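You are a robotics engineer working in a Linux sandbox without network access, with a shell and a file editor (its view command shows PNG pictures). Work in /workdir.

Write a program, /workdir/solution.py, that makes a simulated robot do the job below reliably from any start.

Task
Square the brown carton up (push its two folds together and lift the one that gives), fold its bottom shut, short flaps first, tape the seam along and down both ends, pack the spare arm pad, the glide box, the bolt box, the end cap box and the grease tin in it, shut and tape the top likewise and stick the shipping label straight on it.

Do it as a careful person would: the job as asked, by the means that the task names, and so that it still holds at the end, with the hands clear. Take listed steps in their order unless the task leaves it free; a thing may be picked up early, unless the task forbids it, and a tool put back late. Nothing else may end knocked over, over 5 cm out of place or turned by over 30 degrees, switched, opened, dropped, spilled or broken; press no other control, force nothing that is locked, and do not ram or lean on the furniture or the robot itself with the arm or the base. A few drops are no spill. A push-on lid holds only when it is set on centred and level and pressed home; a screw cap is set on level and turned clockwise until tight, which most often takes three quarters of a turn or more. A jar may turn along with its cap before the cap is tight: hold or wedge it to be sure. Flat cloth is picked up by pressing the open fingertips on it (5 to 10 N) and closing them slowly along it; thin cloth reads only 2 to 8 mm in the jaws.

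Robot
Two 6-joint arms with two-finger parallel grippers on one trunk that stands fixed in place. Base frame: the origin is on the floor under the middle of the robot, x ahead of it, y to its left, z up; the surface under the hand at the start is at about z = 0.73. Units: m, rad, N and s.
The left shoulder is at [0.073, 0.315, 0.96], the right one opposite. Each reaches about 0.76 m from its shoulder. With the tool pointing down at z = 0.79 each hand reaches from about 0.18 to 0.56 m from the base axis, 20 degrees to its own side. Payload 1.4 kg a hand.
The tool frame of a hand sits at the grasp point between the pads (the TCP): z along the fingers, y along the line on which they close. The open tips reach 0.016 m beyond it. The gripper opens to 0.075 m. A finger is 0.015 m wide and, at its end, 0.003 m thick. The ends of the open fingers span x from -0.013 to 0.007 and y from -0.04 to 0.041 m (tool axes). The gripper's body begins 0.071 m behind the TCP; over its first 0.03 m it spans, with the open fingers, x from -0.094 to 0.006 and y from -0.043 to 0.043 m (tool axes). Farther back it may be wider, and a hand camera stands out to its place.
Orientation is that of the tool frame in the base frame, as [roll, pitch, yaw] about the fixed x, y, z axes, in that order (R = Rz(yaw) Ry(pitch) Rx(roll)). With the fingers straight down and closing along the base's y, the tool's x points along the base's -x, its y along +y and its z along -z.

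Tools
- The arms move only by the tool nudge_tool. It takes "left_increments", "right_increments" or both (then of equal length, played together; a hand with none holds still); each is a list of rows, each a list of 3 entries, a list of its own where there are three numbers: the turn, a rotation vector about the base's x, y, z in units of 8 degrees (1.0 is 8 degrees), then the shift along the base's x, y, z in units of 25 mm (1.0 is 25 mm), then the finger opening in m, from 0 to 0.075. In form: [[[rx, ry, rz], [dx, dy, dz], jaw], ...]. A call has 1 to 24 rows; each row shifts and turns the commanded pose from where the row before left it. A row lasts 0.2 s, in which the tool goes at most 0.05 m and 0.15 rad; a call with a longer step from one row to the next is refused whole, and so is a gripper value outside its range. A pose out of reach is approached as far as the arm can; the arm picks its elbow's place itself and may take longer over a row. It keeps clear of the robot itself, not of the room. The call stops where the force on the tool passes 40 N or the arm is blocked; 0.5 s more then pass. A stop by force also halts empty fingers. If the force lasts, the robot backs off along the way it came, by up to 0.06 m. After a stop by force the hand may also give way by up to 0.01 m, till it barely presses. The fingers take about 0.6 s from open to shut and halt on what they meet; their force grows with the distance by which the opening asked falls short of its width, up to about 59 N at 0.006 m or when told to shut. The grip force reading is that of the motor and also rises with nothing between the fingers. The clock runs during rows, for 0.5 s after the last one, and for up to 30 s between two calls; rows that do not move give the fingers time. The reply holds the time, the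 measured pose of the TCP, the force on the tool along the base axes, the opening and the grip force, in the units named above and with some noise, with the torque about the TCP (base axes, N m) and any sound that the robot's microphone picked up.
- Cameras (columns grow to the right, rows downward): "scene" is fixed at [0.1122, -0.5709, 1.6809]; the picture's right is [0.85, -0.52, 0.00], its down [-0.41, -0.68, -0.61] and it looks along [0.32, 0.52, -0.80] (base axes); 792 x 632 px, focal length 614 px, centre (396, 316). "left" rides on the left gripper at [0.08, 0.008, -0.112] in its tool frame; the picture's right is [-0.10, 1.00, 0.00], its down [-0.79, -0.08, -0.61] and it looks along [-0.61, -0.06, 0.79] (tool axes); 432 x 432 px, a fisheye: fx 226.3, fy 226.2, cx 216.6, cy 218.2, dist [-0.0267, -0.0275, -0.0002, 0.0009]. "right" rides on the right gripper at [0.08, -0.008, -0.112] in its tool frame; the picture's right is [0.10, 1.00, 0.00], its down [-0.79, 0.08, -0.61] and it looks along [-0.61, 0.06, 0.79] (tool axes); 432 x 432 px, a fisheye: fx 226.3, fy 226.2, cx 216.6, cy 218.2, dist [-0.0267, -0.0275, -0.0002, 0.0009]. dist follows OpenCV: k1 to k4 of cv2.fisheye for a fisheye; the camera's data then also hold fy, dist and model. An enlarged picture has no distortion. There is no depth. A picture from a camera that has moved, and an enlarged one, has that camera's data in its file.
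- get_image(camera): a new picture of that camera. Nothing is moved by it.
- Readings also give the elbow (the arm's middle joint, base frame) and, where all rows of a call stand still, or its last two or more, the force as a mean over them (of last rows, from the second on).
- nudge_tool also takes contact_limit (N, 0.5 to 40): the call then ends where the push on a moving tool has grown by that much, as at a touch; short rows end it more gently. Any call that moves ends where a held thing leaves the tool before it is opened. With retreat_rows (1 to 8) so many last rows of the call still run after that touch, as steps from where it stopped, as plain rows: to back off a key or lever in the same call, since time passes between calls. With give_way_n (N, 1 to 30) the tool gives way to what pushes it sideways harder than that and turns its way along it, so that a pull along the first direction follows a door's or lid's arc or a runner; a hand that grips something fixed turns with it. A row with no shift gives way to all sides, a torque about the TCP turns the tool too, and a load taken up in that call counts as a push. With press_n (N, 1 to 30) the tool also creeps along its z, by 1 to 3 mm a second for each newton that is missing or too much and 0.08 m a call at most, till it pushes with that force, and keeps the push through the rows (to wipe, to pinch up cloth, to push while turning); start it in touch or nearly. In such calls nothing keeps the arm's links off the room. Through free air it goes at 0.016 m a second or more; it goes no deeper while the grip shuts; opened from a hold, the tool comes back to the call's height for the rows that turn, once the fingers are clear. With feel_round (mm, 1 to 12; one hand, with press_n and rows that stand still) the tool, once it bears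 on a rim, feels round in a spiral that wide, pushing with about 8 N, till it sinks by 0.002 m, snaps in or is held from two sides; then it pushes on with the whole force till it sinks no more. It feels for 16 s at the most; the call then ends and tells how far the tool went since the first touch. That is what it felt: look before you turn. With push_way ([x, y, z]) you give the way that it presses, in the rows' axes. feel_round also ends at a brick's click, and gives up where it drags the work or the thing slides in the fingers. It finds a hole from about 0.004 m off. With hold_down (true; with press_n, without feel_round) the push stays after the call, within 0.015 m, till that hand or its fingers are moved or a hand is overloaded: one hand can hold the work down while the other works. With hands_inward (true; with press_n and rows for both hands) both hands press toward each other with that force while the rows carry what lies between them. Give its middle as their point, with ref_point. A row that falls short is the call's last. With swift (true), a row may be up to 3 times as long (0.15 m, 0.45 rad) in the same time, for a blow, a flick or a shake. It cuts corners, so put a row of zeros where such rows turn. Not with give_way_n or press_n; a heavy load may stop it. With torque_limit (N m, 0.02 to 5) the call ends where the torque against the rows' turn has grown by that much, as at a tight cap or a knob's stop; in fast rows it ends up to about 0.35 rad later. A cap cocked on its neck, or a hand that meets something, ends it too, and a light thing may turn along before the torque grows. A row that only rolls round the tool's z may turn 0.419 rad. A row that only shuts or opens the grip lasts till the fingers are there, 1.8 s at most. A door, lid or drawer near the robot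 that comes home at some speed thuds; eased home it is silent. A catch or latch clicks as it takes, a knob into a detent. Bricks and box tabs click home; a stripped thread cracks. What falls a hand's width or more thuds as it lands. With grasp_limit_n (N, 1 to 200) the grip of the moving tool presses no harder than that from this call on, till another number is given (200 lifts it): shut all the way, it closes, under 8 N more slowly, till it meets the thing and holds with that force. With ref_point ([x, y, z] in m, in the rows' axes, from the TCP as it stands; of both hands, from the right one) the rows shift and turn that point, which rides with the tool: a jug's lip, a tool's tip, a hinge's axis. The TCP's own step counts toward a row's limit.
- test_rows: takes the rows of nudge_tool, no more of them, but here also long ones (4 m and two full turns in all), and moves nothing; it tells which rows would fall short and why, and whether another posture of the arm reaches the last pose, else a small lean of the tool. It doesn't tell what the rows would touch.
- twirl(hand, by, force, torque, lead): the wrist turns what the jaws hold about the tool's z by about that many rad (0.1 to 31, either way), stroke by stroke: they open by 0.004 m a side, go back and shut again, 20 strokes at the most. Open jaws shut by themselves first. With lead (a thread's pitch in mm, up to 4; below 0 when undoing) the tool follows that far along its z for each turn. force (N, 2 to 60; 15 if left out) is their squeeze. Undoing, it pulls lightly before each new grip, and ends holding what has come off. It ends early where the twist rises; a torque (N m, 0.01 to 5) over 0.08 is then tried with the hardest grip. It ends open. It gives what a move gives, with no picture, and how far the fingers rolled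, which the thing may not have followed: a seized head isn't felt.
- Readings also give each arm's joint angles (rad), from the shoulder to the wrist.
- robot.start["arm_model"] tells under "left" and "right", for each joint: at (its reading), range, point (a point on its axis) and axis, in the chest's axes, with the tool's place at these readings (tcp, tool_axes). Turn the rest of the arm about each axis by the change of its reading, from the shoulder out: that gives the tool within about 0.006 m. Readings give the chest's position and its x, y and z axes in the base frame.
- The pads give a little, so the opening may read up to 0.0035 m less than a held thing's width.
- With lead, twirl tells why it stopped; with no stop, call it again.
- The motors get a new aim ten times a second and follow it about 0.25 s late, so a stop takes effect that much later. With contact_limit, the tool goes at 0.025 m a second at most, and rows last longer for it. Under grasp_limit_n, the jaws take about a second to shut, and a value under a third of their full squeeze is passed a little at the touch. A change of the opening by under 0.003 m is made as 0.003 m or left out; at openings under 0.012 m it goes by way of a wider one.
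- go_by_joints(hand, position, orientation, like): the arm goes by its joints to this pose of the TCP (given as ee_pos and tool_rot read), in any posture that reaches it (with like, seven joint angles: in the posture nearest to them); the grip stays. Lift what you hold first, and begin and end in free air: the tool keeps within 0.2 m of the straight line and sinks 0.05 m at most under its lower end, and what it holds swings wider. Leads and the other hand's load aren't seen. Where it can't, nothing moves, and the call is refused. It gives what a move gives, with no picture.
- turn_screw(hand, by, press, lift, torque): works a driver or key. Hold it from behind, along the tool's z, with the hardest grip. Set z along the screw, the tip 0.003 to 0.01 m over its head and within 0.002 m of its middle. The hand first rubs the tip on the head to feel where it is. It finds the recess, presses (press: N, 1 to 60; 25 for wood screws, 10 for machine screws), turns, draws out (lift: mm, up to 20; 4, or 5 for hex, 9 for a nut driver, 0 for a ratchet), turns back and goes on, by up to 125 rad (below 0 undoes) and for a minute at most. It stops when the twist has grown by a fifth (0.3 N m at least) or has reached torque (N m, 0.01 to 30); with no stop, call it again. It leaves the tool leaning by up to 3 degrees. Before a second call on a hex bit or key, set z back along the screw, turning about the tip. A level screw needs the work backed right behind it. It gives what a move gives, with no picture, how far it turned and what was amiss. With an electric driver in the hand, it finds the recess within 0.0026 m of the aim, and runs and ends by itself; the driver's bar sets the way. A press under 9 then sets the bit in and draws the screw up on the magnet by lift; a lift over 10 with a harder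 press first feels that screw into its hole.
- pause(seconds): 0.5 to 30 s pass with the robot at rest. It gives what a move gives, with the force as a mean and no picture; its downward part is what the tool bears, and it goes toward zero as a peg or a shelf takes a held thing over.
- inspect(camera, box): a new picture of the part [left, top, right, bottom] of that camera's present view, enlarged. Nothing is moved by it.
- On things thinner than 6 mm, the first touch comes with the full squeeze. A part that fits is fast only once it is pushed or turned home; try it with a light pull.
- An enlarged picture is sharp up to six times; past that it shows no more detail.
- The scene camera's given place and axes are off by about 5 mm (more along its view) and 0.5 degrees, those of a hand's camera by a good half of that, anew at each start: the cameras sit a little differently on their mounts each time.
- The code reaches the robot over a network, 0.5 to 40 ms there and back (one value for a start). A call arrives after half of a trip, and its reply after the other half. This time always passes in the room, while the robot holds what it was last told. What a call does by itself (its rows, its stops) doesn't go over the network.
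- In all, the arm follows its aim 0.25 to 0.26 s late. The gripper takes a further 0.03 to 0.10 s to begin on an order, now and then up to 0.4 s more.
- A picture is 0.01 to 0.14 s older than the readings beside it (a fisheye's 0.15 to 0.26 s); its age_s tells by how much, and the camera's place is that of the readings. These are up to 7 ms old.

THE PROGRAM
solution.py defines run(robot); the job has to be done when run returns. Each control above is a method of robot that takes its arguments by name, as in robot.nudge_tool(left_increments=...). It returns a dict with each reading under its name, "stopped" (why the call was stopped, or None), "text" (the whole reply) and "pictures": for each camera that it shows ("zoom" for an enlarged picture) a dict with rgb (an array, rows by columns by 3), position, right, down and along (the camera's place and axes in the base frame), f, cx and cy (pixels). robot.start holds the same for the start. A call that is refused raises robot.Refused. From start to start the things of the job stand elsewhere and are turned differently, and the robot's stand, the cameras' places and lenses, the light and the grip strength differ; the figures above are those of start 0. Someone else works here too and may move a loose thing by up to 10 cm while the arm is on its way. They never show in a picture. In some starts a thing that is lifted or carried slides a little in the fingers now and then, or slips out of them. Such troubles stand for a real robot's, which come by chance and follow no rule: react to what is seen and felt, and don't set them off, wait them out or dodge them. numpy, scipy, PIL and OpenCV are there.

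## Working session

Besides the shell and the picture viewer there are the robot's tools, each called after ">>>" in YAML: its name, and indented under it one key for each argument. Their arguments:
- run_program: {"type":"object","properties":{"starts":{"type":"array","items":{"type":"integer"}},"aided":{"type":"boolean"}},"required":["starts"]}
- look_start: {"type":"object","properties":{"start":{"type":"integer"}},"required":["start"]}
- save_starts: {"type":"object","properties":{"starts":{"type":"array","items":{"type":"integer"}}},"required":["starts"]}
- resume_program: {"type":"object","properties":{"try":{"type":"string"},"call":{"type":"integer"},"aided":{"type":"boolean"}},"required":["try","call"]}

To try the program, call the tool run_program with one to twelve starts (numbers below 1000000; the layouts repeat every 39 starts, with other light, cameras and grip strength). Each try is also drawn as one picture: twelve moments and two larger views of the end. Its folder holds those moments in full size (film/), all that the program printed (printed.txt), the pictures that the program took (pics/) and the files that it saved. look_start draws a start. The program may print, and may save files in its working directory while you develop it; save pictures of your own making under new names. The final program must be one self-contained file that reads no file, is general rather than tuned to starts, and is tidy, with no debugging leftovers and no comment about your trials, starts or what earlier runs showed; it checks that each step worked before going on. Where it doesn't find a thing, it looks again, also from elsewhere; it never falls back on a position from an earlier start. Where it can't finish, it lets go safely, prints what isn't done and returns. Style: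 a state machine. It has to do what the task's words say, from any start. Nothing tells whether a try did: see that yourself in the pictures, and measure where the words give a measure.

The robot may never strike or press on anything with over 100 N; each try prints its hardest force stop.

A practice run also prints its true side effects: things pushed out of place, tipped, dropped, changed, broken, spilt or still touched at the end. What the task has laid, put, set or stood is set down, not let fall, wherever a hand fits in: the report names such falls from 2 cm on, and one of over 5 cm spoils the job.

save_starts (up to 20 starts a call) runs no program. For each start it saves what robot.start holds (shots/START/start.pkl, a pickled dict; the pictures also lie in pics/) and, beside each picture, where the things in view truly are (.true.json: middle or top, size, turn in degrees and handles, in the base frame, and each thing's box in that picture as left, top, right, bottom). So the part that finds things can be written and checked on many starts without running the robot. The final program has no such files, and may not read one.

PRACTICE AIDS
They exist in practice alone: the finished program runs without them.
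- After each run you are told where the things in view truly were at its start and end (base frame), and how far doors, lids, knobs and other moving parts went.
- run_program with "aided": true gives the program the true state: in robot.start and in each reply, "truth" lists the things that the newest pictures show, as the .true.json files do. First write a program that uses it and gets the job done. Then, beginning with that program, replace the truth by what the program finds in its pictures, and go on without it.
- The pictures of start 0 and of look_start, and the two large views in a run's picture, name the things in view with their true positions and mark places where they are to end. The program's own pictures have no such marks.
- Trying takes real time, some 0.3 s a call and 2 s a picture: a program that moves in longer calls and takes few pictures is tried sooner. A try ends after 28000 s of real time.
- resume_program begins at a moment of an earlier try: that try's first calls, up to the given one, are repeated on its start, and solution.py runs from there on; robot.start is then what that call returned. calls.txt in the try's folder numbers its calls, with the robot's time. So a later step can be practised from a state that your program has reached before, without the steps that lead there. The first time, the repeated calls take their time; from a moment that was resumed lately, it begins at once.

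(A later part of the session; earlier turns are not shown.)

```bash
cd /workdir; sed -n 420,760p src/job.py
```

```text
                                              sorted(range(-40, 28, 4), key=lambda s: abs(s + 24)))
            arms.move({hand: hold(hand, 50, 0)})
            arms.stay(4, jaws={hand: 0})
        carry([(a, min(0.014, (a - 46) / 1000)) for a in range(54, 91, 4)] + [(90, 0.003)])
        arms.stay(2, jaws=dict(left=0.03, right=0.03))
        arms.move({h: arms[h].above(arms[h].goal, 0.04) for h in HANDS})
        self.expect(place=end, stance=ON_FLAPS, opening=np.pi / 2)
        self.look_at_carton(*HANDS, opening=0.15)
        return 'fold_short'

    def fold_short(self):
        """Folds the short flaps in, and keeps them bent well past flat till they hardly spring back."""
        self.slide(self.station(), 2)
        arms, centre = self.arms, self.eyes.carton.centre()

        def at(hand, angle, *more):
            return arms[hand].eased(lambda lean: on_short_flap(hand, centre, angle, lean, *more))

        def reached(hand):
            _, y, z = apply(inv(centre), arms.tip(hand))
            return flap_angle(LENGTH / 2 - SIDE[hand] * y, z - CREASES[1])

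        centre = self.go_to_carton({h: at(h, 0, 0.068, 0.025) for h in HANDS}, SHUT, opening=0.05).centre()
        arms.move({h: at(h, 0, 0.068, 0.02) for h in HANDS})
        arms.play({h: [at(h, a) for a in range(0, 141, 5)] for h in HANDS})
        aim = dict(left=150, right=150)
        pushes = {h: 2.5 * unit(SIDE[h] * centre[:3, 1] - 0.8 * Z) for h in HANDS}
        for _ in range(4):
            arms.play({h: [at(h, aim[h])] * 3 for h in HANDS}, pushes=pushes)
            peek('bend %.0f %.0f' % tuple(map(reached, HANDS)))  # dev
            if min(map(reached, HANDS)) > 147:
                break
            aim = {h: aim[h] + np.clip(151 - reached(h), 0, 8) for h in HANDS}
        arms.wait(30)
        peek('held')  # dev
        arms.play({h: [at(h, a) for a in range(140, 59, -10)] for h in HANDS}, pushes={h: 0 * Z for h in HANDS})
        arms.move({h: arms[h].above(arms[h].goal, 0.06) for h in HANDS})
        if self.look_at_flaps([1, 3], opening=np.pi / 2, flaps=vec(0, 90, 0, 90) * DEG).min() < 80:
            raise Trouble('a short flap springs up too far')
        return 'fold_long'

    def fold_long(self):
        """Folds the long flaps by turns, each hand bracing the carton against the other, and creases them."""
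        arms, centre = self.arms, self.eyes.carton.centre()

        def at(hand, angle, reach, *more):
            return arms[hand].eased(lambda lean: on_long_flap(hand, centre, angle, reach, lean, *more))

        def reached(hand):
            x, _, z = apply(inv(centre), arms.tip(hand))
            return flap_angle(WIDTH / 2 - SIDE[hand] * x, z - CREASES[0])

        centre = self.go_to_carton(dict(left=at('left', 0, 0.075, 0.025), right=at('right', 0, 0.052, 0.025)), SHUT, flaps=0.05).centre()
        arms.move(dict(left=at('left', 0, 0.075, 0.02), right=at('right', 0, 0.052, 0.02)))
        # For the back flap and then the front one: its angle, how far from its crease it is pushed, and how hard.
        keys = np.array([(0, 0.075, 0, 0, 0.05, 0), (16, 0.075, 5.2, 10, 0.05, 5), (34, 0.074, 5.4, 10, 0.05, 4.5),
                         (24, 0.074, 2, 4, 0.05, 2), (24, 0.05, 2, 4, 0.075, 1.5), (30, 0.05, 6, 16, 0.075, 5.2),
                         (30, 0.05, 5, 50, 0.072, 5.5), (30, 0.072, 4, 48, 0.072, 5), (50, 0.07, 5.6, 52, 0.07, 5.6),
                         (70, 0.067, 5.8, 70, 0.067, 5.8), (90, 0.066, 6, 90, 0.066, 6)]).reshape(-1, 2, 3)
        for a, b in zip(keys, keys[1:]):
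            rows = dict(zip(HANDS, np.linspace(a, b, int(max(np.abs(b - a)[:, 0].max(), 12) / 4) + 1)[1:].swapaxes(0, 1)))
            arms.play({h: [at(h, angle, reach) for angle, reach, _ in rows[h]] for h in HANDS}, rest=0,
                      pushes={h: [-push * (SIDE[h] * np.cos(angle * DEG) * centre[:3, 0] + np.sin(angle * DEG) * Z)
                                  for angle, _, push in rows[h]] for h in HANDS})
            if b[0, 0] in (34, 50, 90) or b[1, 0] == 50:  # dev
                peek('stroke %d %d tips %.0f %.0f' % (b[0, 0], b[1, 0], *map(reached, HANDS)))  # dev
        arms.wait(15)
        arms.move({h: [shift(SIDE[h] * out * centre[:3, 0] + up * Z) @ arms[h].goal for out, up in ((0.015, 0.04), (0.03, 0.08))]
                   for h in HANDS}, pushes={h: 0 * Z for h in HANDS})
        if self.look_at_flaps([0, 2], flaps=vec(52, 90, 52, 90) * DEG).min() < 35:
            raise Trouble("a long flap didn't fold")
        return 'tape'

    def tape(self):
        """Holds the long flaps shut and runs the gun up one end, along the seam and down the other end."""
        arms, eyes, gun = self.arms, self.eyes, self.arms['right']
        if not gun.held:
            self.park('left')
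            self.take('right', 'gun', [TAPING_GRIP])
        centre, steer, wall, top = eyes.carton.centre(), 0.0, END + ROLLER_RADIUS, LID + ROLLER_RADIUS

        def aim(y, z, pitch):
            return rolling(centre @ shift(steer, 0, 0), y, z, pitch) @ inv(gun.held.pose)

        def look():
            views = eyes.overlook(centre[:3, 3], 0.35) + eyes.look(*HANDS)
            if not eyes.find_held('right', views):
                raise Trouble("can't make out how the gun sits in the jaws")
            gun.point = apply(gun.held.pose, ROLLER)
            return eyes.find_carton(views, flaps=0.05).centre()

        def roll(stations, push, hold=None):
            """Takes the roller through stations (y, z, pitch) with a push (y, z), steering it onto the seam."""
            nonlocal steer
            pushes = dict(right=centre[:3, 1:3] @ push)
            if hold:
                pushes['left'] = centre[:3, 1:3] @ hold
            for station in stations:
                arms.move({**{h: arms[h].goal for h in pushes}, 'right': aim(*station)}, 0.012, pushes=pushes, rest=1)
                off = apply(inv(centre), arms.tip('right'))
                steer = np.clip(steer - 0.5 * off[0], -0.03, 0.03)
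                note('  roll', at=(off * 1000).round(), steer=round(steer * 1000), F=centre[:3, :3].T @ arms.force('right'), heard=arms.heard[-1])  # dev

        self.travel(dict(left=raised(on_both_flaps(centre, 52)[0], 0.035), right=aim(-wall - 0.035, 0.02, 88)), dict(left=0.072))
        centre = look()
        arms.move(dict(left=raised(on_both_flaps(centre, 52)[0], 0.025)))
        arms.settle('left')
        angles = np.arange(48, 93, 4)
        poses, jaws = zip(*(on_both_flaps(centre, a) for a in angles))
        arms.play(dict(left=poses), dict(left=jaws), dict(left=-np.outer(np.interp(angles, (52, 90), (0, 13)), Z)))
        self.expect(flaps=np.full(4, np.pi / 2))
        centre = look()
        arms.move(dict(right=aim(-wall - 0.01, 0.001, 88)))
        arms.settle('right')
        heard = len(arms.heard)
        roll([(-wall, 0.001, 88)], (3, 0), (-1.5, -13))
        roll([(-wall, z, 88) for z in np.linspace(0.001, 0.05, 6)], (6, 0.5), (-3, -13))
        roll([(-wall, LID + 0.004, 88)], (1, 0), (0, -13))
        roll([(-END - 0.006, top + 0.002, 86), (-END + 0.008, top + 0.002, 84)], (0, 0))
        roll([(y, top, 82) for y in np.linspace(-0.115, -0.01, 11)], (1, -7))
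        arms.move(dict(left=shift(0.02 * centre[:3, 1] + 0.03 * Z) @ arms['left'].goal), pushes=dict(left=0 * Z))
        arms.move(dict(left=brace(centre, 0.03)), jaws=dict(left=0))
        centre = look()
        arms.move(dict(left=brace(centre, 0.003)), 0.01)
        arms.stay(2, pushes=dict(left=-12 * Z))
        roll([(y, top, np.interp(y, (0, 0.12), (78, 44))) for y in np.linspace(0, 0.115, 12)], (1, -7))
        roll([(0.117, top, 44), (END + 0.006, top + 0.002, 42), (wall + 0.002, LID + 0.002, 40), (wall + 0.002, LID - 0.008, 40)], (0, 0))
        roll([(wall, LID - 0.008, 38)], (-3, 0), (1.5, -12))
        roll(np.linspace((wall, LID - 0.008, 38), (wall, -0.003, 41), 6), (-6, -0.5), (3, -12))
        for pitch in range(45, 75, 4):
            roll([(wall, -0.003, pitch)], (-5, 0))
            if 'snap' in arms.heard[-1]:
                break
        note('taped', rips=sum('rip' in sound for sound in arms.heard[heard:]), snaps=sum('snap' in sound for sound in arms.heard[heard:]))  # dev
        roll([(wall + 0.02, 0.015, 52)], (0, 0), (0, -12))
        arms.move(dict(left=brace(centre, 0.04)), pushes=dict(left=0 * Z))
        self.park('left')
        arms.move(dict(right=aim(wall + 0.01, 0.11, 55)))
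        return 'lay_gun'

    def lay_gun(self):
        """Lays the gun on its board, turned as it was taken."""
        self.put_gun(self.gun_rest())
        self.look_at_carton('left', flaps=0.1)
        return 'turn_over' if self.eyes.carton.stance == ON_FLAPS else 'turn_carton'

    def turn_over(self):
        """Lifts the carton by two points below its middle, so that it swings bottom down, and sets it down."""
        arms, eyes = self.arms, self.eyes
        grip, high = CREASES[0] + FLAP - PIVOT, 0.178
        goal = self.station()
        tips = self.clasp(grip, goal, high)
        place = eyes.carton.place
        arms.stay(3, pushes=self.inward(10))
        arms.move({h: [tips(h, place, grip + 0.024), tips(h, goal, grip + 0.044, 0, 10)] for h in HANDS}, 0.012)
        arms.move({h: tips(h, goal, high, 0, 15) for h in HANDS}, 0.008)
        arms.wait(2)
        say('up')  # dev
        peek('up')  # dev
        arms.move({h: tips(h, goal, 0.12, 0, 15) for h in HANDS}, 0.012)
        arms.move({h: tips(h, goal, LID + PIVOT - 0.003, 0, 15) for h in HANDS}, 0.008)
        say('down')  # dev
        self.unclasp()
        guesses = [eyes.carton._replace(place=goal, stance=ON_BOTTOM, flaps=np.zeros(4)), eyes.carton._replace(place=goal)]
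        if self.look_at_carton(*HANDS, guesses=guesses, flaps=0.05).stance != ON_BOTTOM:
            raise Trouble("the carton didn't turn over")
        return 'fetch_board'

    def fetch_board(self):
        """Brings the carton and the order board to where the left hand reaches straight down to both."""
        left, things = self.arms['left'], self.eyes.things
        board = self.look_at_board(things['order board'])
        self.home.setdefault('order board', board)
        grips = [[things[name] @ grip for grip in packing_grips(name)] for name in ITEMS[len(self.packed):]]
        rim = np.pad(edge_points(box(shift(0, 0, 0.02), (WIDTH + 2 * CARD, 2 * END, 0.03), BROWN), 0.02)[0], ((0, 0), (0, 1)))

        def ease(pull, others=()):
            return min(0.13, *(max(left.ease(shift(-pull * X) @ grip, others) for grip in ways) for ways in grips))

        def room(place):
            around = placed(shift(-pull * X) @ board, SHAPES['order board']) + self.eyes.parts('carton')
            return min(4 * clearance(moved(place, rim), around) + 0.05, ease(pull, self.eyes.carton._replace(place=place).parts()))

        pull = max(np.arange(0, 0.25, 0.01), key=ease)
        pull += 0.012 * (pull > 0)
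        self.slide(max((level(0.375, y, (49 + 100 * y) * DEG) for y in np.linspace(0.04, -0.05, 10)), key=room))
        self.park('right')
        if pull:
            self.move_board(shift(-pull * X) @ board)
        return 'pack'

    def pack(self):
        """Takes the next thing from the order board and sets it in the carton."""
        arms, eyes, arm, name = self.arms, self.eyes, self.arms['left'], ITEMS[len(self.packed)]
        if not arm.held:
            self.take('left', name, packing_grips(name))

        def spot():
            place = eyes.carton.place @ shift(PACKING[name][0] + 2 * CARD * Z)
            return level(*place[:2, 3], heading(place @ tool(0 * Z, -Z, Y) @ arm.held.pose), place[2, 3])

        def over(pose, *heights):
            return [arm.above(pose, TABLE + z - pose[2, 3]) for z in heights]

        self.travel(dict(left=over(spot() @ inv(arm.held.pose), 0.24)[0]))
        views = eyes.look('left')
        eyes.find_held('left', views)
        eyes.find_carton(views, flaps=0.05)
        arms.move(dict(left=over(spot() @ inv(arm.held.pose), 0.24, 0.21)))
        arms.settle('left')
        arms.move(dict(left=over(spot() @ inv(arm.held.pose), 0.18, 0.15, 0.125)), 0.018)
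        self.put('left', spot(), 0.01)
        arms.move(dict(left=over(arm.goal, 0.125, 0.15, 0.18)), 0.02)
        x, y, _ = apply(inv(eyes.carton.place), eyes.find(name, eyes.look('left'))[:3, 3])
        arms.move(dict(left=over(arm.goal, 0.23)))
        if abs(x) > WIDTH / 2 or abs(y) > LENGTH / 2:
            raise Trouble(f"the {name} isn't in the carton")
        self.packed.append(name)
        del eyes.things[name]
        return 'pack' if len(self.packed) < len(ITEMS) else 'return_board'

    def return_board(self):
        """Pushes the order board back, and slides the carton to the station."""
        home = self.home['order board']
        if pieces_between(self.look_at_board(self.eyes.things['order board']), home, 0.025, 0.3) > 1:
            self.move_board(home)
        self.slide(self.station())
        return 'fold_short'

    def turn_carton(self):
        """Turns the carton's seam toward the robot, as the label will lie in the hand."""
        y = np.clip(self.corridor(0.48)[1, 3], -0.06, 0.04)
        self.slide(level(0.48, y, (98 + 100 * y) * DEG))
        self.park('left')
        return 'return_gun'

    def return_gun(self):
        """Turns the gun back to how it lay."""
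        if not self.arms['right'].held:
            self.take('right', 'gun', [CARRYING_GRIP])
        self.put_gun(self.home['gun'])
        return 'label'

    def label(self):
        """Draws the label off its feeder and lays it on the carton, beside the seam."""
        arms, eyes, label = self.arms, self.eyes, self.eyes.things['label']

        def spot():
            return eyes.carton.centre() @ shift(-0.04, 0, LID) @ turn(-np.pi / 2 * Z)

        def at(label, back, up, grip):
            return label @ shift(-back, 0, up) @ grip

        grips = [label_grip(slope, yaw) for slope in (20, 28, 36, 44) for yaw in (0, -8, -16, 8)]
        grip = arms['right'].easiest(lambda grip: [at(label, 0.045, 0.01, grip), at(spot(), 0.04, 0.01, grip)], grips)
        self.travel(dict(right=at(label, 0.045, 0.02, grip)), dict(right=0.03))
        label = self.look_at('label', 'right')
        for back in (0.03, 0.0):
            arms.move(dict(right=at(label, back, 0, grip)), 0.01)
            arms.settle('right')
        arms.stay(5, jaws=dict(right=0), grasp_limit_n=20)
        say('pinch', 'right')  # dev
        arms.move(dict(right=[at(label, 0.02, 0.015, grip), at(label, 0.04, 0.04, grip)]), 0.008)
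        arms.move(dict(right=at(label, 0.04, 0.11, grip)))
        arms.move(dict(right=at(spot(), 0, 0.095, grip)))
        self.look_at_carton('right')
        arms.move(dict(right=at(spot(), 0, 0.07, grip)))
        arms.settle('right')
        peek('over', 0.15)  # dev
        arms.move(dict(right=at(spot(), 0, 0.007, grip)), 0.008)
        peek('down', 0.15)  # dev
        arms.stay(3, jaws=dict(right=0.008))
        arms.move(dict(right=[at(spot(), 0.03, 0.01, grip), at(spot(), 0.04, 0.06, grip)]), 0.008)
        eyes.things['label'] = spot()
        return 'press_label'

    def press_label(self):
        """Presses the label down from end to end, and checks that it sits straight."""
        arms, eyes = self.arms, self.eyes

        def tips(along, height):
            return arms['right'].eased(lambda lean: slanted('right', eyes.things['label'], (along, 0, height), lean, 0))

        self.travel(dict(right=tips(0, 0.06)), dict(right=0.045))
        label = self.look_at('label', 'right')
        for along in (0, 0.042, -0.042):
            arms.move(dict(right=[tips(along, 0.015), tips(along, -0.002)]), 0.015)
            arms.stay(3, pushes=dict(right=-8 * Z))
            arms.move(dict(right=tips(along, 0.015)), pushes=dict(right=0 * Z))
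        self.park(*HANDS)
        if abs((inv(self.look_at_carton().place) @ label)[0, 0]) > np.sin(10 * DEG):
            print("The label doesn't sit straight.")
        return None

    def recover(self):
        """Takes the pushes off, lets go of all but a held thing, and draws the hands back."""
        arms = self.arms
        for arm in arms.arm.values():
            if arm.held and arms.opening(arm.hand) < HANDLING[arm.held.name][0] - 0.008:
                self.eyes.things[arm.held.name] = self.eyes.things[arm.held.name]
                arm.held = None
            arm.point = TIP * Z
        arms.ease_off(*HANDS)
        arms.stay(3, jaws={h: arms[h].jaw if arms[h].held else min(arms.opening(h) + 0.012, 0.075) for h in HANDS})
        arms.move({h: [arms[h].above(arms[h].goal @ shift(0, 0, -0.02), up) for up in (0.01, 0.06)] for h in HANDS}, 0.02)
        self.park(*HANDS)


AFTER_TROUBLE = {'fold_long': 'fold_short'}


def run(robot):
    job, state = Job(robot), 'survey'
    job, state = spy(job, state)  # dev
    while state:
        try:
            state = getattr(job, state)()
            state = mark(state)  # dev
        except Trouble as trouble:
            print(f'{state}: {trouble}')
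            peek('TROUBLE %s %s' % (state, trouble))  # dev
            job.tries[state] += 1
            try:
                job.recover()
            except Trouble as more:
                print(more)
                return
            if job.tries[state] > RETRIES:
                return
            state = AFTER_TROUBLE.get(state, state)
```

```bash
cd /workdir; cat src/eyes.py; cat dev/spy.py dev/g
```

```text
# ---------------------------------------------------------------- knowing where things are

ITEMS = ('spare arm pad', 'glide box', 'bolt box', 'end cap box', 'grease tin')
CAMERAS = ('scene',) + HANDS
STRAY_SIGMA = vec(0.007, 0.005, 0.004, 0.05, 0.02, 0.04, 0.003, 0.004, 0.002)
SCENE_SIGMA, MOUNT_SIGMA = vec(0.005, 0.005, 0.008, 0.009, 0.009, 0.009), vec(0.002, 0.002, 0.004, 0.005, 0.005, 0.005)
WRIST_LEVER = 0.21
FLAT = 2 * DEG
SPREADS = (12, 9, 6, 4, 3, 2, 1.5, 1.3)
WELL_MET, BARELY_MET = 0.45, 0.25

Held = namedtuple('Held', 'name pose balls weight')


class Eyes:
    """Keeps the places of the carton and the other things, and brings them up to date from pictures."""

    def __init__(self, robot, arms):
        self.robot, self.arms = robot, arms
        self.mount = {camera: np.zeros(6) for camera in CAMERAS}
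        self.likely = {camera: (np.zeros(6), MOUNT_SIGMA if camera in HANDS else SCENE_SIGMA) for camera in CAMERAS}
        self.fitting = {hand: inv(read_pose(robot.start, hand)) @ View(robot.start['pictures'][hand]).pose for hand in HANDS}
        self.scene = View(robot.start['pictures']['scene'])
        self.grey, self.things, self.carton = {}, {}, None

    def camera_pose(self, view, stray, mount):
        if view.camera == 'scene':
            return nudged(view.pose_told, mount)
        return nudged(self.arms[view.camera].true_pose(view.angles, stray) @ self.fitting[view.camera], mount)

    def look(self, *cameras):
        return [self.view_of(camera, self.robot.get_image(camera=camera)['pictures'][camera]) for camera in cameras]

    def overlook(self, point, radius):
        """The fixed camera's enlarged picture of what lies round a point."""
        size = vec(*self.scene.free.shape[::-1])
        half = np.minimum(radius * self.scene.focal / np.linalg.norm(point - self.scene.pose[:3, 3]), size / 2 - 1)
        middle = np.clip(self.scene.project(point)[0], half, size - half)
        corners = np.r_[middle - half, middle + half].astype(int).tolist()
        return [self.view_of('scene', self.robot.inspect(camera='scene', box=corners)['pictures']['zoom'])]

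    def view_of(self, camera, picture):
        """A picture with its camera's true pose, its colours balanced and the arms masked."""
        view = View(picture)
        view.camera, view.pose_told, stray = camera, view.pose, None
        if camera in HANDS:
            view.angles, stray = inverse(camera, view.pose @ inv(self.fitting[camera]))[0], self.arms[camera].stray
        view.pose = self.camera_pose(view, stray, self.mount[camera])
        view.trust = min(1.0, (700 / view.focal[0]) ** 1.5)
        for hand in HANDS:
            angles, jaw = self.arms.read(hand), self.arms.opening(hand)
            balls = self.arms[hand].balls(angles, jaw, False)
            view.hide_balls(balls[:WRIST_BALLS] if hand == camera else balls, 0.008)
            for hull in hand_hulls(jaw, 0.0025) if hand == camera else ():
                view.hide(apply(self.arms.pose(hand), hull))
        if camera not in self.grey:
            self.grey[camera] = view.table_grey()
        view.tints -= self.grey[camera]
        return view

    def parts(self, *but):
        """All that is known to be there, the held things too, but for those named."""
        poses = dict(self.things)
        poses.update({arm.held.name: self.arms.pose(arm.hand) @ arm.held.pose for arm in self.arms.arm.values() if arm.held})
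        parts = [part for name, pose in poses.items() if name not in but for part in placed(pose, SHAPES[name])]
        return parts + (self.carton.parts() if self.carton and 'carton' not in but else [])

    @staticmethod
    def hunt(shape, guess, views, reach, swing):
        """The pose near a guess at which a shape lies best over its colours, and its score."""
        sectors, found = int(np.ceil(swing / 0.4)) or 1, []
        for yaw in np.linspace(-swing, swing, 2 * sectors + 1)[1::2]:
            pose = slid(guess, (0, 0, yaw))
            move, score = search(placed(pose, shape), pose[:3, 3], views, reach, swing / sectors)
            found.append((slid(pose, move), score))
        return max(found, key=lambda pair: pair[1])

    def first_look(self, views):
        """Finds the carton and the boards roughly, each in the picture that shows it best."""
        flat = Carton(np.eye(4), LYING, FLAT, np.zeros(4))
        wanted = {'carton': (flat.parts(), level(0.45, 0.08, 0), 0.22, 0.8),
                  'order board': (SHAPES['order board'], level(0.52, 0.36, 0), 0.22, 0.6),
                  'packing board': (SHAPES['packing board'], level(0.52, -0.38, 0), 0.22, 0.6)}
        for name, (shape, guess, reach, swing) in wanted.items():
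            found = [(self.hunt(shape, guess, [view], reach, swing), view.camera) for view in views]
            (pose, score), _ = max(found, key=lambda one: one[0][1] * (1.5 if one[1] == 'scene' else 1))
            if score < 0.15:
                raise Trouble(f"can't see the {name}")
            self.things[name] = pose
        self.carton = flat._replace(place=self.things.pop('carton'))

    def find_small_things(self, views):
        """Finds what lies on the two boards."""
        order, packing = (raised(self.things[name], BOARD) for name in ('order board', 'packing board'))
        wanted = {name: (SHAPES[name], order, 0 if SHAPES[name][0].disc else np.pi / 2) for name in ITEMS}
        wanted['gun'] = (SHAPES['gun'], raised(packing, GUN_HEIGHT), 0.8)
        wanted['feeder'] = (SHAPES['feeder'] + placed(LABEL_ON_FEEDER, SHAPES['label']), packing, 0.8)
        for name, (shape, guess, swing) in wanted.items():
            self.things[name], score = self.hunt(shape, guess, views, 0.18, swing)
            if score < 0.05:
                raise Trouble(f"can't see the {name}")
        self.things['label'] = self.things['feeder'] @ LABEL_ON_FEEDER

    def sight_fingertips(self, hand, views):
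        """Learns where a hand's camera sits from where the open fingertips show: they stay dark in all its pictures."""
        views, seen = [view for view in views if view.camera == hand], []
        light = np.max([np.exp(view.tints[..., 2]) for view in views], 0)
        for u, v in views[0].project(OPEN_TIPS, self.fitting[hand]).astype(int) - 20:
            patch = cv2.resize(light[v:v + 40, u:u + 40], None, fx=4, fy=4, interpolation=cv2.INTER_CUBIC)
            blobs = cv2.connectedComponents((patch < np.percentile(patch, (3, 60)).mean()).astype(np.uint8))[1]
            rows, columns = np.nonzero(blobs == np.bincount(blobs[-1], blobs[-1] > 0).argmax())
            seen.append((u + (columns[rows < rows.min() + 8].mean() - 1.5) / 4, v + rows.min() / 4 - 0.5))

        def misfit(x):
            return np.r_[(views[0].project(OPEN_TIPS, nudged(self.fitting[hand], x * MOUNT_SIGMA)) - seen).ravel() / 0.3, x]

        best = least_squares(misfit, np.zeros(6))
        if best.cost < 25:
            self.likely[hand] = (best.x * MOUNT_SIGMA, MOUNT_SIGMA * (0.1, 0.1, 0.1, 1, 1, 1))

    def calibrate(self, views, spreads):
        """Fits the strays of the arms, the mounts of the cameras and the places of all things to the pictures."""
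        names, carton = list(self.things), self.carton.parts()

        def unpack(x):
            strays = dict(zip(HANDS, x[:18].reshape(2, 9) + np.outer(x[[3, 12]], WRIST_LEVER * np.eye(9)[6])))
            return strays, dict(zip(CAMERAS, x[18:36].reshape(3, 6))), x[36:].reshape(-1, 3)

        def build(x):
            strays, mounts, moves = unpack(x)
            parts = placed(slid(self.carton.place, moves[0]) @ inv(self.carton.place), carton)
            for name, move in zip(names, moves[1:]):
                parts += placed(slid(self.things[name], move), SHAPES[name])
            return parts, [self.camera_pose(view, strays.get(view.camera), mounts[view.camera]) for view in views]

        strays = [self.arms[hand].stray - self.arms[hand].stray[3] * WRIST_LEVER * np.eye(9)[6] for hand in HANDS]
        x = np.concatenate(strays + [self.mount[camera] for camera in CAMERAS] + [np.zeros(3 + 3 * len(names))])
        likely, sigma = np.hstack([(0 * STRAY_SIGMA, STRAY_SIGMA)] * 2 + [self.likely[camera] for camera in CAMERAS]
                                  + [((0, 0, 0), (0.03, 0.03, 0.1))] * (1 + len(names)))
        x, met = fit(build, x, sigma, views, spreads=spreads, spacing=0.015, likely=likely)
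        strays, self.mount, moves = unpack(x)
        self.carton = self.carton._replace(place=slid(self.carton.place, moves[0]))
        self.things = {name: slid(self.things[name], move) for name, move in zip(names, moves[1:])}
        for hand in HANDS:
            self.arms[hand].set_stray(strays[hand])
        for view in views:
            view.pose = self.camera_pose(view, strays.get(view.camera), self.mount[view.camera])
        return met

    def fit_carton(self, guess, views, opening, flaps):
        """The carton near a guess that agrees best with the pictures; opening and flaps tell how unsure those are."""
        def carton(x):
            return Carton(slid(guess.place, x), guess.stance, guess.opening + x[3], guess.flaps + x[4:])

        sigma = np.r_[0.02, 0.02, 0.1, opening, np.ones(4) * flaps] + 1e-5
        x, met = fit(lambda x: (carton(x).parts(), [view.pose for view in views]), np.zeros(8), sigma, views,
                        self.parts('carton'), SPREADS)
        return carton(x), met

    def find_carton(self, views, guesses=None, opening=0.0, flaps=0.02):
        """Brings the carton up to date, looking farther round if it isn't where it was thought to be."""
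        guesses = guesses or [self.carton]
        found = [self.fit_carton(guess, views, opening, flaps) for guess in guesses]
        if max(met for _, met in found) < WELL_MET:
            for guess in guesses:
                place, _ = self.hunt(placed(inv(guess.place), guess.parts()), guess.place, views, 0.13, 0.8)
                found.append(self.fit_carton(guess._replace(place=place), views, opening, flaps))
        carton, met = max(found, key=lambda pair: pair[1])
        note('carton', met=[m for _, m in found], carton=carton, views=views)  # dev
        if met < BARELY_MET:
            raise Trouble("can't make out the carton")
        self.carton = carton
        return carton

    def find_flaps(self, views, flaps):
        """Finds some flaps' angles by where their ribbed free edges show, and brings the carton up to date."""
        def ribs(carton, flap):
            parts, total = carton.parts(), 0.0
            edge = apply(parts[3 * flap + 1].pose, np.linspace(-1, 1, 100)[:, None] * parts[3 * flap + 1].half * Y - FLAP / 2 * X)
            for view in views:
                rays = edge - view.pose[:3, 3]
                distance = np.linalg.norm(rays, axis=1)
                tints, free = view.sample(view.project(edge))
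                seen = free & (cast(parts, view.pose[:3, 3], rays / distance[:, None])[0] > distance - 0.001) & (tints[:, 1] < -0.08)
                total += np.clip(np.abs(np.diff(tints[:, 2])) - 0.04, 0, 0.2) @ (seen[1:] & seen[:-1])
            return total

        expected, bar = self.fit_carton(self.carton, views, 0, 0.03)
        carton, angles = expected, np.arange(-4, 110, 2) * DEG
        for flap in flaps:
            tried = [carton._replace(flaps=np.where(np.arange(4) == flap, a, carton.flaps)) for a in angles]
            scores = [ribs(one, flap) for one in tried] * np.where(np.abs(angles - carton.flaps[flap]) < 0.3, 1, 0.6)
            ribbed, met = self.fit_carton(tried[int(np.argmax(scores))], views, 0, 0.03)
            note('  ribs', best=round(angles[np.argmax(scores)] / DEG), score=max(scores), met=met, bar=bar)  # dev
            if max(scores) > 2.5 and met > bar - 0.04:
                carton, bar = ribbed, met
        self.carton = carton
        return carton.flaps[flaps] / DEG

    def adjust(self, shape, pose, sigma, views, *but):
        """The pose near a guess at which a shape agrees best with the pictures; sigma goes by the guess's own axes."""
        cameras = [view.pose for view in views]
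        x, met = fit(lambda x: (placed(nudged(pose, x), shape), cameras), np.zeros(6), np.add(sigma, 1e-5), views,
                        self.parts(*but), SPREADS, 0.006)
        return nudged(pose, x), met

    def find(self, name, views, sure=True):
        """Brings a thing's place up to date, looking farther round if it isn't where it was thought to be."""
        shape, guess, sigma = SHAPES[name], self.things[name], (0.015, 0.015, 0.002, 0, 0, 0.12)
        found = [self.adjust(shape, guess, sigma, views, name)]
        if found[0][1] < WELL_MET or not sure:
            guess, _ = self.hunt(shape, guess, views, 0.13, 0 if name == 'grease tin' else np.pi / 2)
            found.append(self.adjust(shape, guess, np.add(sigma, [0, 0, 0.006, 0, 0, 0]), views, name))
        pose, met = max(found, key=lambda pair: pair[1])
        note('find', met=[m for _, m in found], thing=(name, pose), views=views)  # dev
        if met < BARELY_MET:
            raise Trouble(f"can't make out the {name}")
        self.things[name] = pose
        return pose

    def find_held(self, hand, views):
        """Brings up to date how a thing sits in the jaws: it may have slid or swivelled between them."""
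        arm, tool_pose = self.arms[hand], self.arms.pose(hand)
        held, found = arm.held, []
        for swivel in (0, -0.18, 0.18, -0.4, 0.4):
            found.append(self.adjust(placed(held.pose, SHAPES[held.name]), tool_pose @ turn(swivel * Y),
                                     (0.008, 0.002, 0.008, 0.02, 0.1, 0.02), views, held.name))
            if found[0][1] >= WELL_MET:
                break
        moved_tool, met = max(found, key=lambda pair: pair[1])
        note('held', met=[m for _, m in found], thing=(held.name, moved_tool @ held.pose), views=views, moved=(inv(tool_pose) @ moved_tool)[:3, 3] * 1000, turned=rotvec((inv(tool_pose) @ moved_tool)[:3, :3]) / DEG)  # dev
        if met >= BARELY_MET:
            arm.held = held._replace(pose=inv(tool_pose) @ moved_tool @ held.pose)
        return met >= BARELY_MET

# ---------------------------------------------------------------- dev only
import pickle, time, base64
np.set_printoptions(precision=1, suppress=True, linewidth=200)
class Spy:
    def __init__(s, robot):
        s.robot, s.start, s.Refused, s.n, s.truth, s.shots = robot, robot.start, robot.Refused, 0, {}, []
        s.log = open('log.txt', 'w'); s.box = None; s.gauge = np.eye(4); s.marks = {}; s.clock = 0
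        s.take(robot.start)
    def take(s, r):
        s.now = r.get('truth') or []
        for t in s.now: s.truth[t['name']] = t
        if s.now: s.box = truth_carton(s.now, s.box)
    def __getattr__(s, name):
        def call(**kw):
            s.n += 1; r = getattr(s.robot, name)(**kw); s.clock = r.get('clock', s.clock)
            if name in ('get_image', 'inspect'): s.take(r)
            odd = {k: v for k, v in r.items() if not (k.startswith(('left_', 'right_', 'chest')) or 'stops so far' in k or 'joints allow' in k or 'times; it' in k or k in ('text', 'clock', 'pictures', 'truth', 'taken', 'arm_model')) and v is not None}
            if odd and not QUIET(odd): log('   !', name, str(odd)[:170])
            return r
        return call
QUIET = lambda odd: False
def log(*a): print(SPY.n, *a, file=SPY.log, flush=True)
def fmt(v):
    if isinstance(v, float): return '%.2f' % v
    if isinstance(v, (list, tuple)): return '[' + ' '.join(map(fmt, v)) + ']'
    if isinstance(v, dict): return '{' + ' '.join(k[:1] + ':' + fmt(x) for k, x in v.items()) + '}'
    return ' '.join(str(v).split())
def true_text():
    if not SPY.box: return ''
    K, th, fl = SPY.box; K = SPY.gauge @ K
    ends = ['/'.join('%.0f' % fl[w, e] if (w, e) in fl else '?' for w in WALLS) for e in (-1, 1)]
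    return 'T[%.3f %.3f %.3f] a[%.2f %.2f %.2f] b%.0f tilt %.0f open %.1f bot %s top %s' % (*K[:3, 3], *K[:3, 0], np.arctan2(-K[0, 1], K[1, 1]) / DEG, np.arcsin(K[2, 1]) / DEG, th / DEG, *ends)
def state_of():
    j = SPY.job; plain = lambda o: {k: v for k, v in o.__dict__.items() if k not in ('robot', 'arms', 'eyes', 'arm', 'scene', 'reply', 'held', 'carton')}
    return dict(job=plain(j), eyes=plain(j.eyes), arms={h: plain(j.arms[h]) for h in HANDS}, held={h: j.arms[h].held and tuple(j.arms[h].held) for h in HANDS},
                carton=j.eyes.carton and tuple(j.eyes.carton), n=SPY.n, gauge=SPY.gauge, box=SPY.box, truth=SPY.truth, reply={k: v for k, v in j.arms.reply.items() if k not in ('pictures', 'text', 'truth')})
def restore(j, st):
    j.__dict__.update(st['job']); j.eyes.__dict__.update(st['eyes']); j.eyes.carton = st['carton'] and Carton(*st['carton'])
    for h in HANDS: j.arms[h].__dict__.update(st['arms'][h]); j.arms[h].held = st['held'][h] and Held(*st['held'][h])
def note(tag, views=None, carton=None, thing=None, **kw):
    text = ' '.join(k + ' ' + fmt(v) for k, v in kw.items())
    if tag == 'survey' and SPY.box:
        E = SPY.job.eyes; SPY.gauge = E.carton.middle() @ inv(SPY.box[0]); SPY.gauge = slid(np.eye(4), (*SPY.gauge[:2, 3], heading(SPY.gauge)))
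        text += ' gauge ' + off(E.carton.middle(), SPY.box[0]); P = _true_poses(SPY.truth.values())
        text += ''.join(' | %s %.0f %.0f %.0f' % (n[:5], *((E.things[n] - SPY.gauge @ P[n])[:2, 3] * 1000), 0 if 'tin' in n else ((heading(E.things[n]) - heading(SPY.gauge @ P[n])) / DEG + 90) % 180 - 90) for n in P)
    if carton:
        M = carton.middle(); text += ' at %.3f %.3f %.0f open %.0f flaps %s' % (*carton.place[:2, 3], heading(carton.place) / DEG, carton.opening / DEG, '/'.join('%.0f' % a for a in carton.flaps / DEG))
        if SPY.box:
            K = SPY.gauge @ SPY.box[0]; text += ' err %s %.1f ' % (fmt((M - K)[:3, 3] * 1000), ((np.arctan2(M[1, 1], M[0, 1]) - np.arctan2(K[1, 1], K[0, 1])) / DEG + 90) % 180 - 90) + true_text()[true_text().index('tilt'):]
    if thing:
        name, pose = thing; P = _true_poses(SPY.truth.values()); text += ' ' + name + ' at %.3f %.3f %.3f %.0f' % (*pose[:3, 3], heading(pose) / DEG) + (' err ' + fmt(off(pose, SPY.gauge @ P[name])) if name in P else '')
    log(tag, text)
    if views:
        pickle.dump(dict(state=state_of(), found=carton and tuple(carton), thing=thing, views=[(v.camera, v.call, v.meta, v.reply) for v in views]), open('n%04d_%s.pkl' % (SPY.n, tag.replace(' ', '_')), 'wb'))
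def say(tag, *hands):
    A = SPY.job.arms
    for h in hands or HANDS:
        T, C = A.pose(h), A[h].goal
        log('  ', tag, h[0], 'dp', fmt(((T - C)[:3, 3] * 1000).round().astype(int)), 'F', fmt(A.force(h)), 'jaw %.1f' % (1000 * A.opening(h)))
def peek(tag, radius=0.27):
    E = SPY.job.eyes
    if not SPY.box: log('  ', tag); return 0
    E.overlook(SPY.box[0][:3, 3], radius); log('  ', tag, true_text(), 'F', *[fmt(SPY.job.arms.force(h).round().astype(int)) for h in HANDS]); return SPY.box[1] / DEG
def mark(state):
    SPY.marks[state] = pickle.loads(pickle.dumps(dict(state_of(), state=state))); pickle.dump(SPY.marks, open('marks.pkl', 'wb')); log('== %s t=%.0f' % (state, SPY.clock))
    return None if state == STOP else state
_view_of = Eyes.view_of
def view_of(self, camera, picture):
    v = _view_of(self, camera, picture); v.call = SPY.n; v.meta = {k: x for k, x in picture.items() if k != 'rgb'}
    v.reply = {k: x for k, x in self.arms.reply.items() if k.startswith(('left_', 'right_'))}; return v
Eyes.view_of = view_of
def spy(job, state):
    global SPY
    SPY = Spy(job.arms.robot); SPY.job = job; job.arms.robot = job.eyes.robot = SPY
    if STATE:
        restore(job, STATE); SPY.n, SPY.gauge, SPY.box, state = STATE['n'], STATE['gauge'], STATE['box'], STATE['state']; SPY.truth = dict(STATE['truth'], **SPY.truth)
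    return job, state
_eyes_init = Eyes.__init__
def eyes_init(self, robot, arms):
    if STATE: robot.start['pictures'] = {c: dict(m, rgb=np.zeros(m['shape'], np.uint8)) for c, m in METAS.items()}
    _eyes_init(self, robot, arms)
Eyes.__init__ = eyes_init
#!/bin/bash
# g RUN [from-regex] [width]: compact log
awk "/${2:-.}/{f=1} f" /workdir/runs/$1*/log.txt | grep -vE "${X:-roll |ribs|haul|down[0-9]|grip [lr]}" | sed -E 's/ tilt -?[01] open (89|90)\.[0-9] bot (9[0-9]|\?)\/(9[0-9]|\?)\/(9[0-9]|\?)\/(9[0-9]|\?)//; s/ a\[-?0.00 -?0.00 -?1.00\]//; s/ open 90 / /; s/ top -?[0-2]\/-?[0-2]\/-?[0-2]\/-?[0-2]//' | cut -c1-${3:-170}
```

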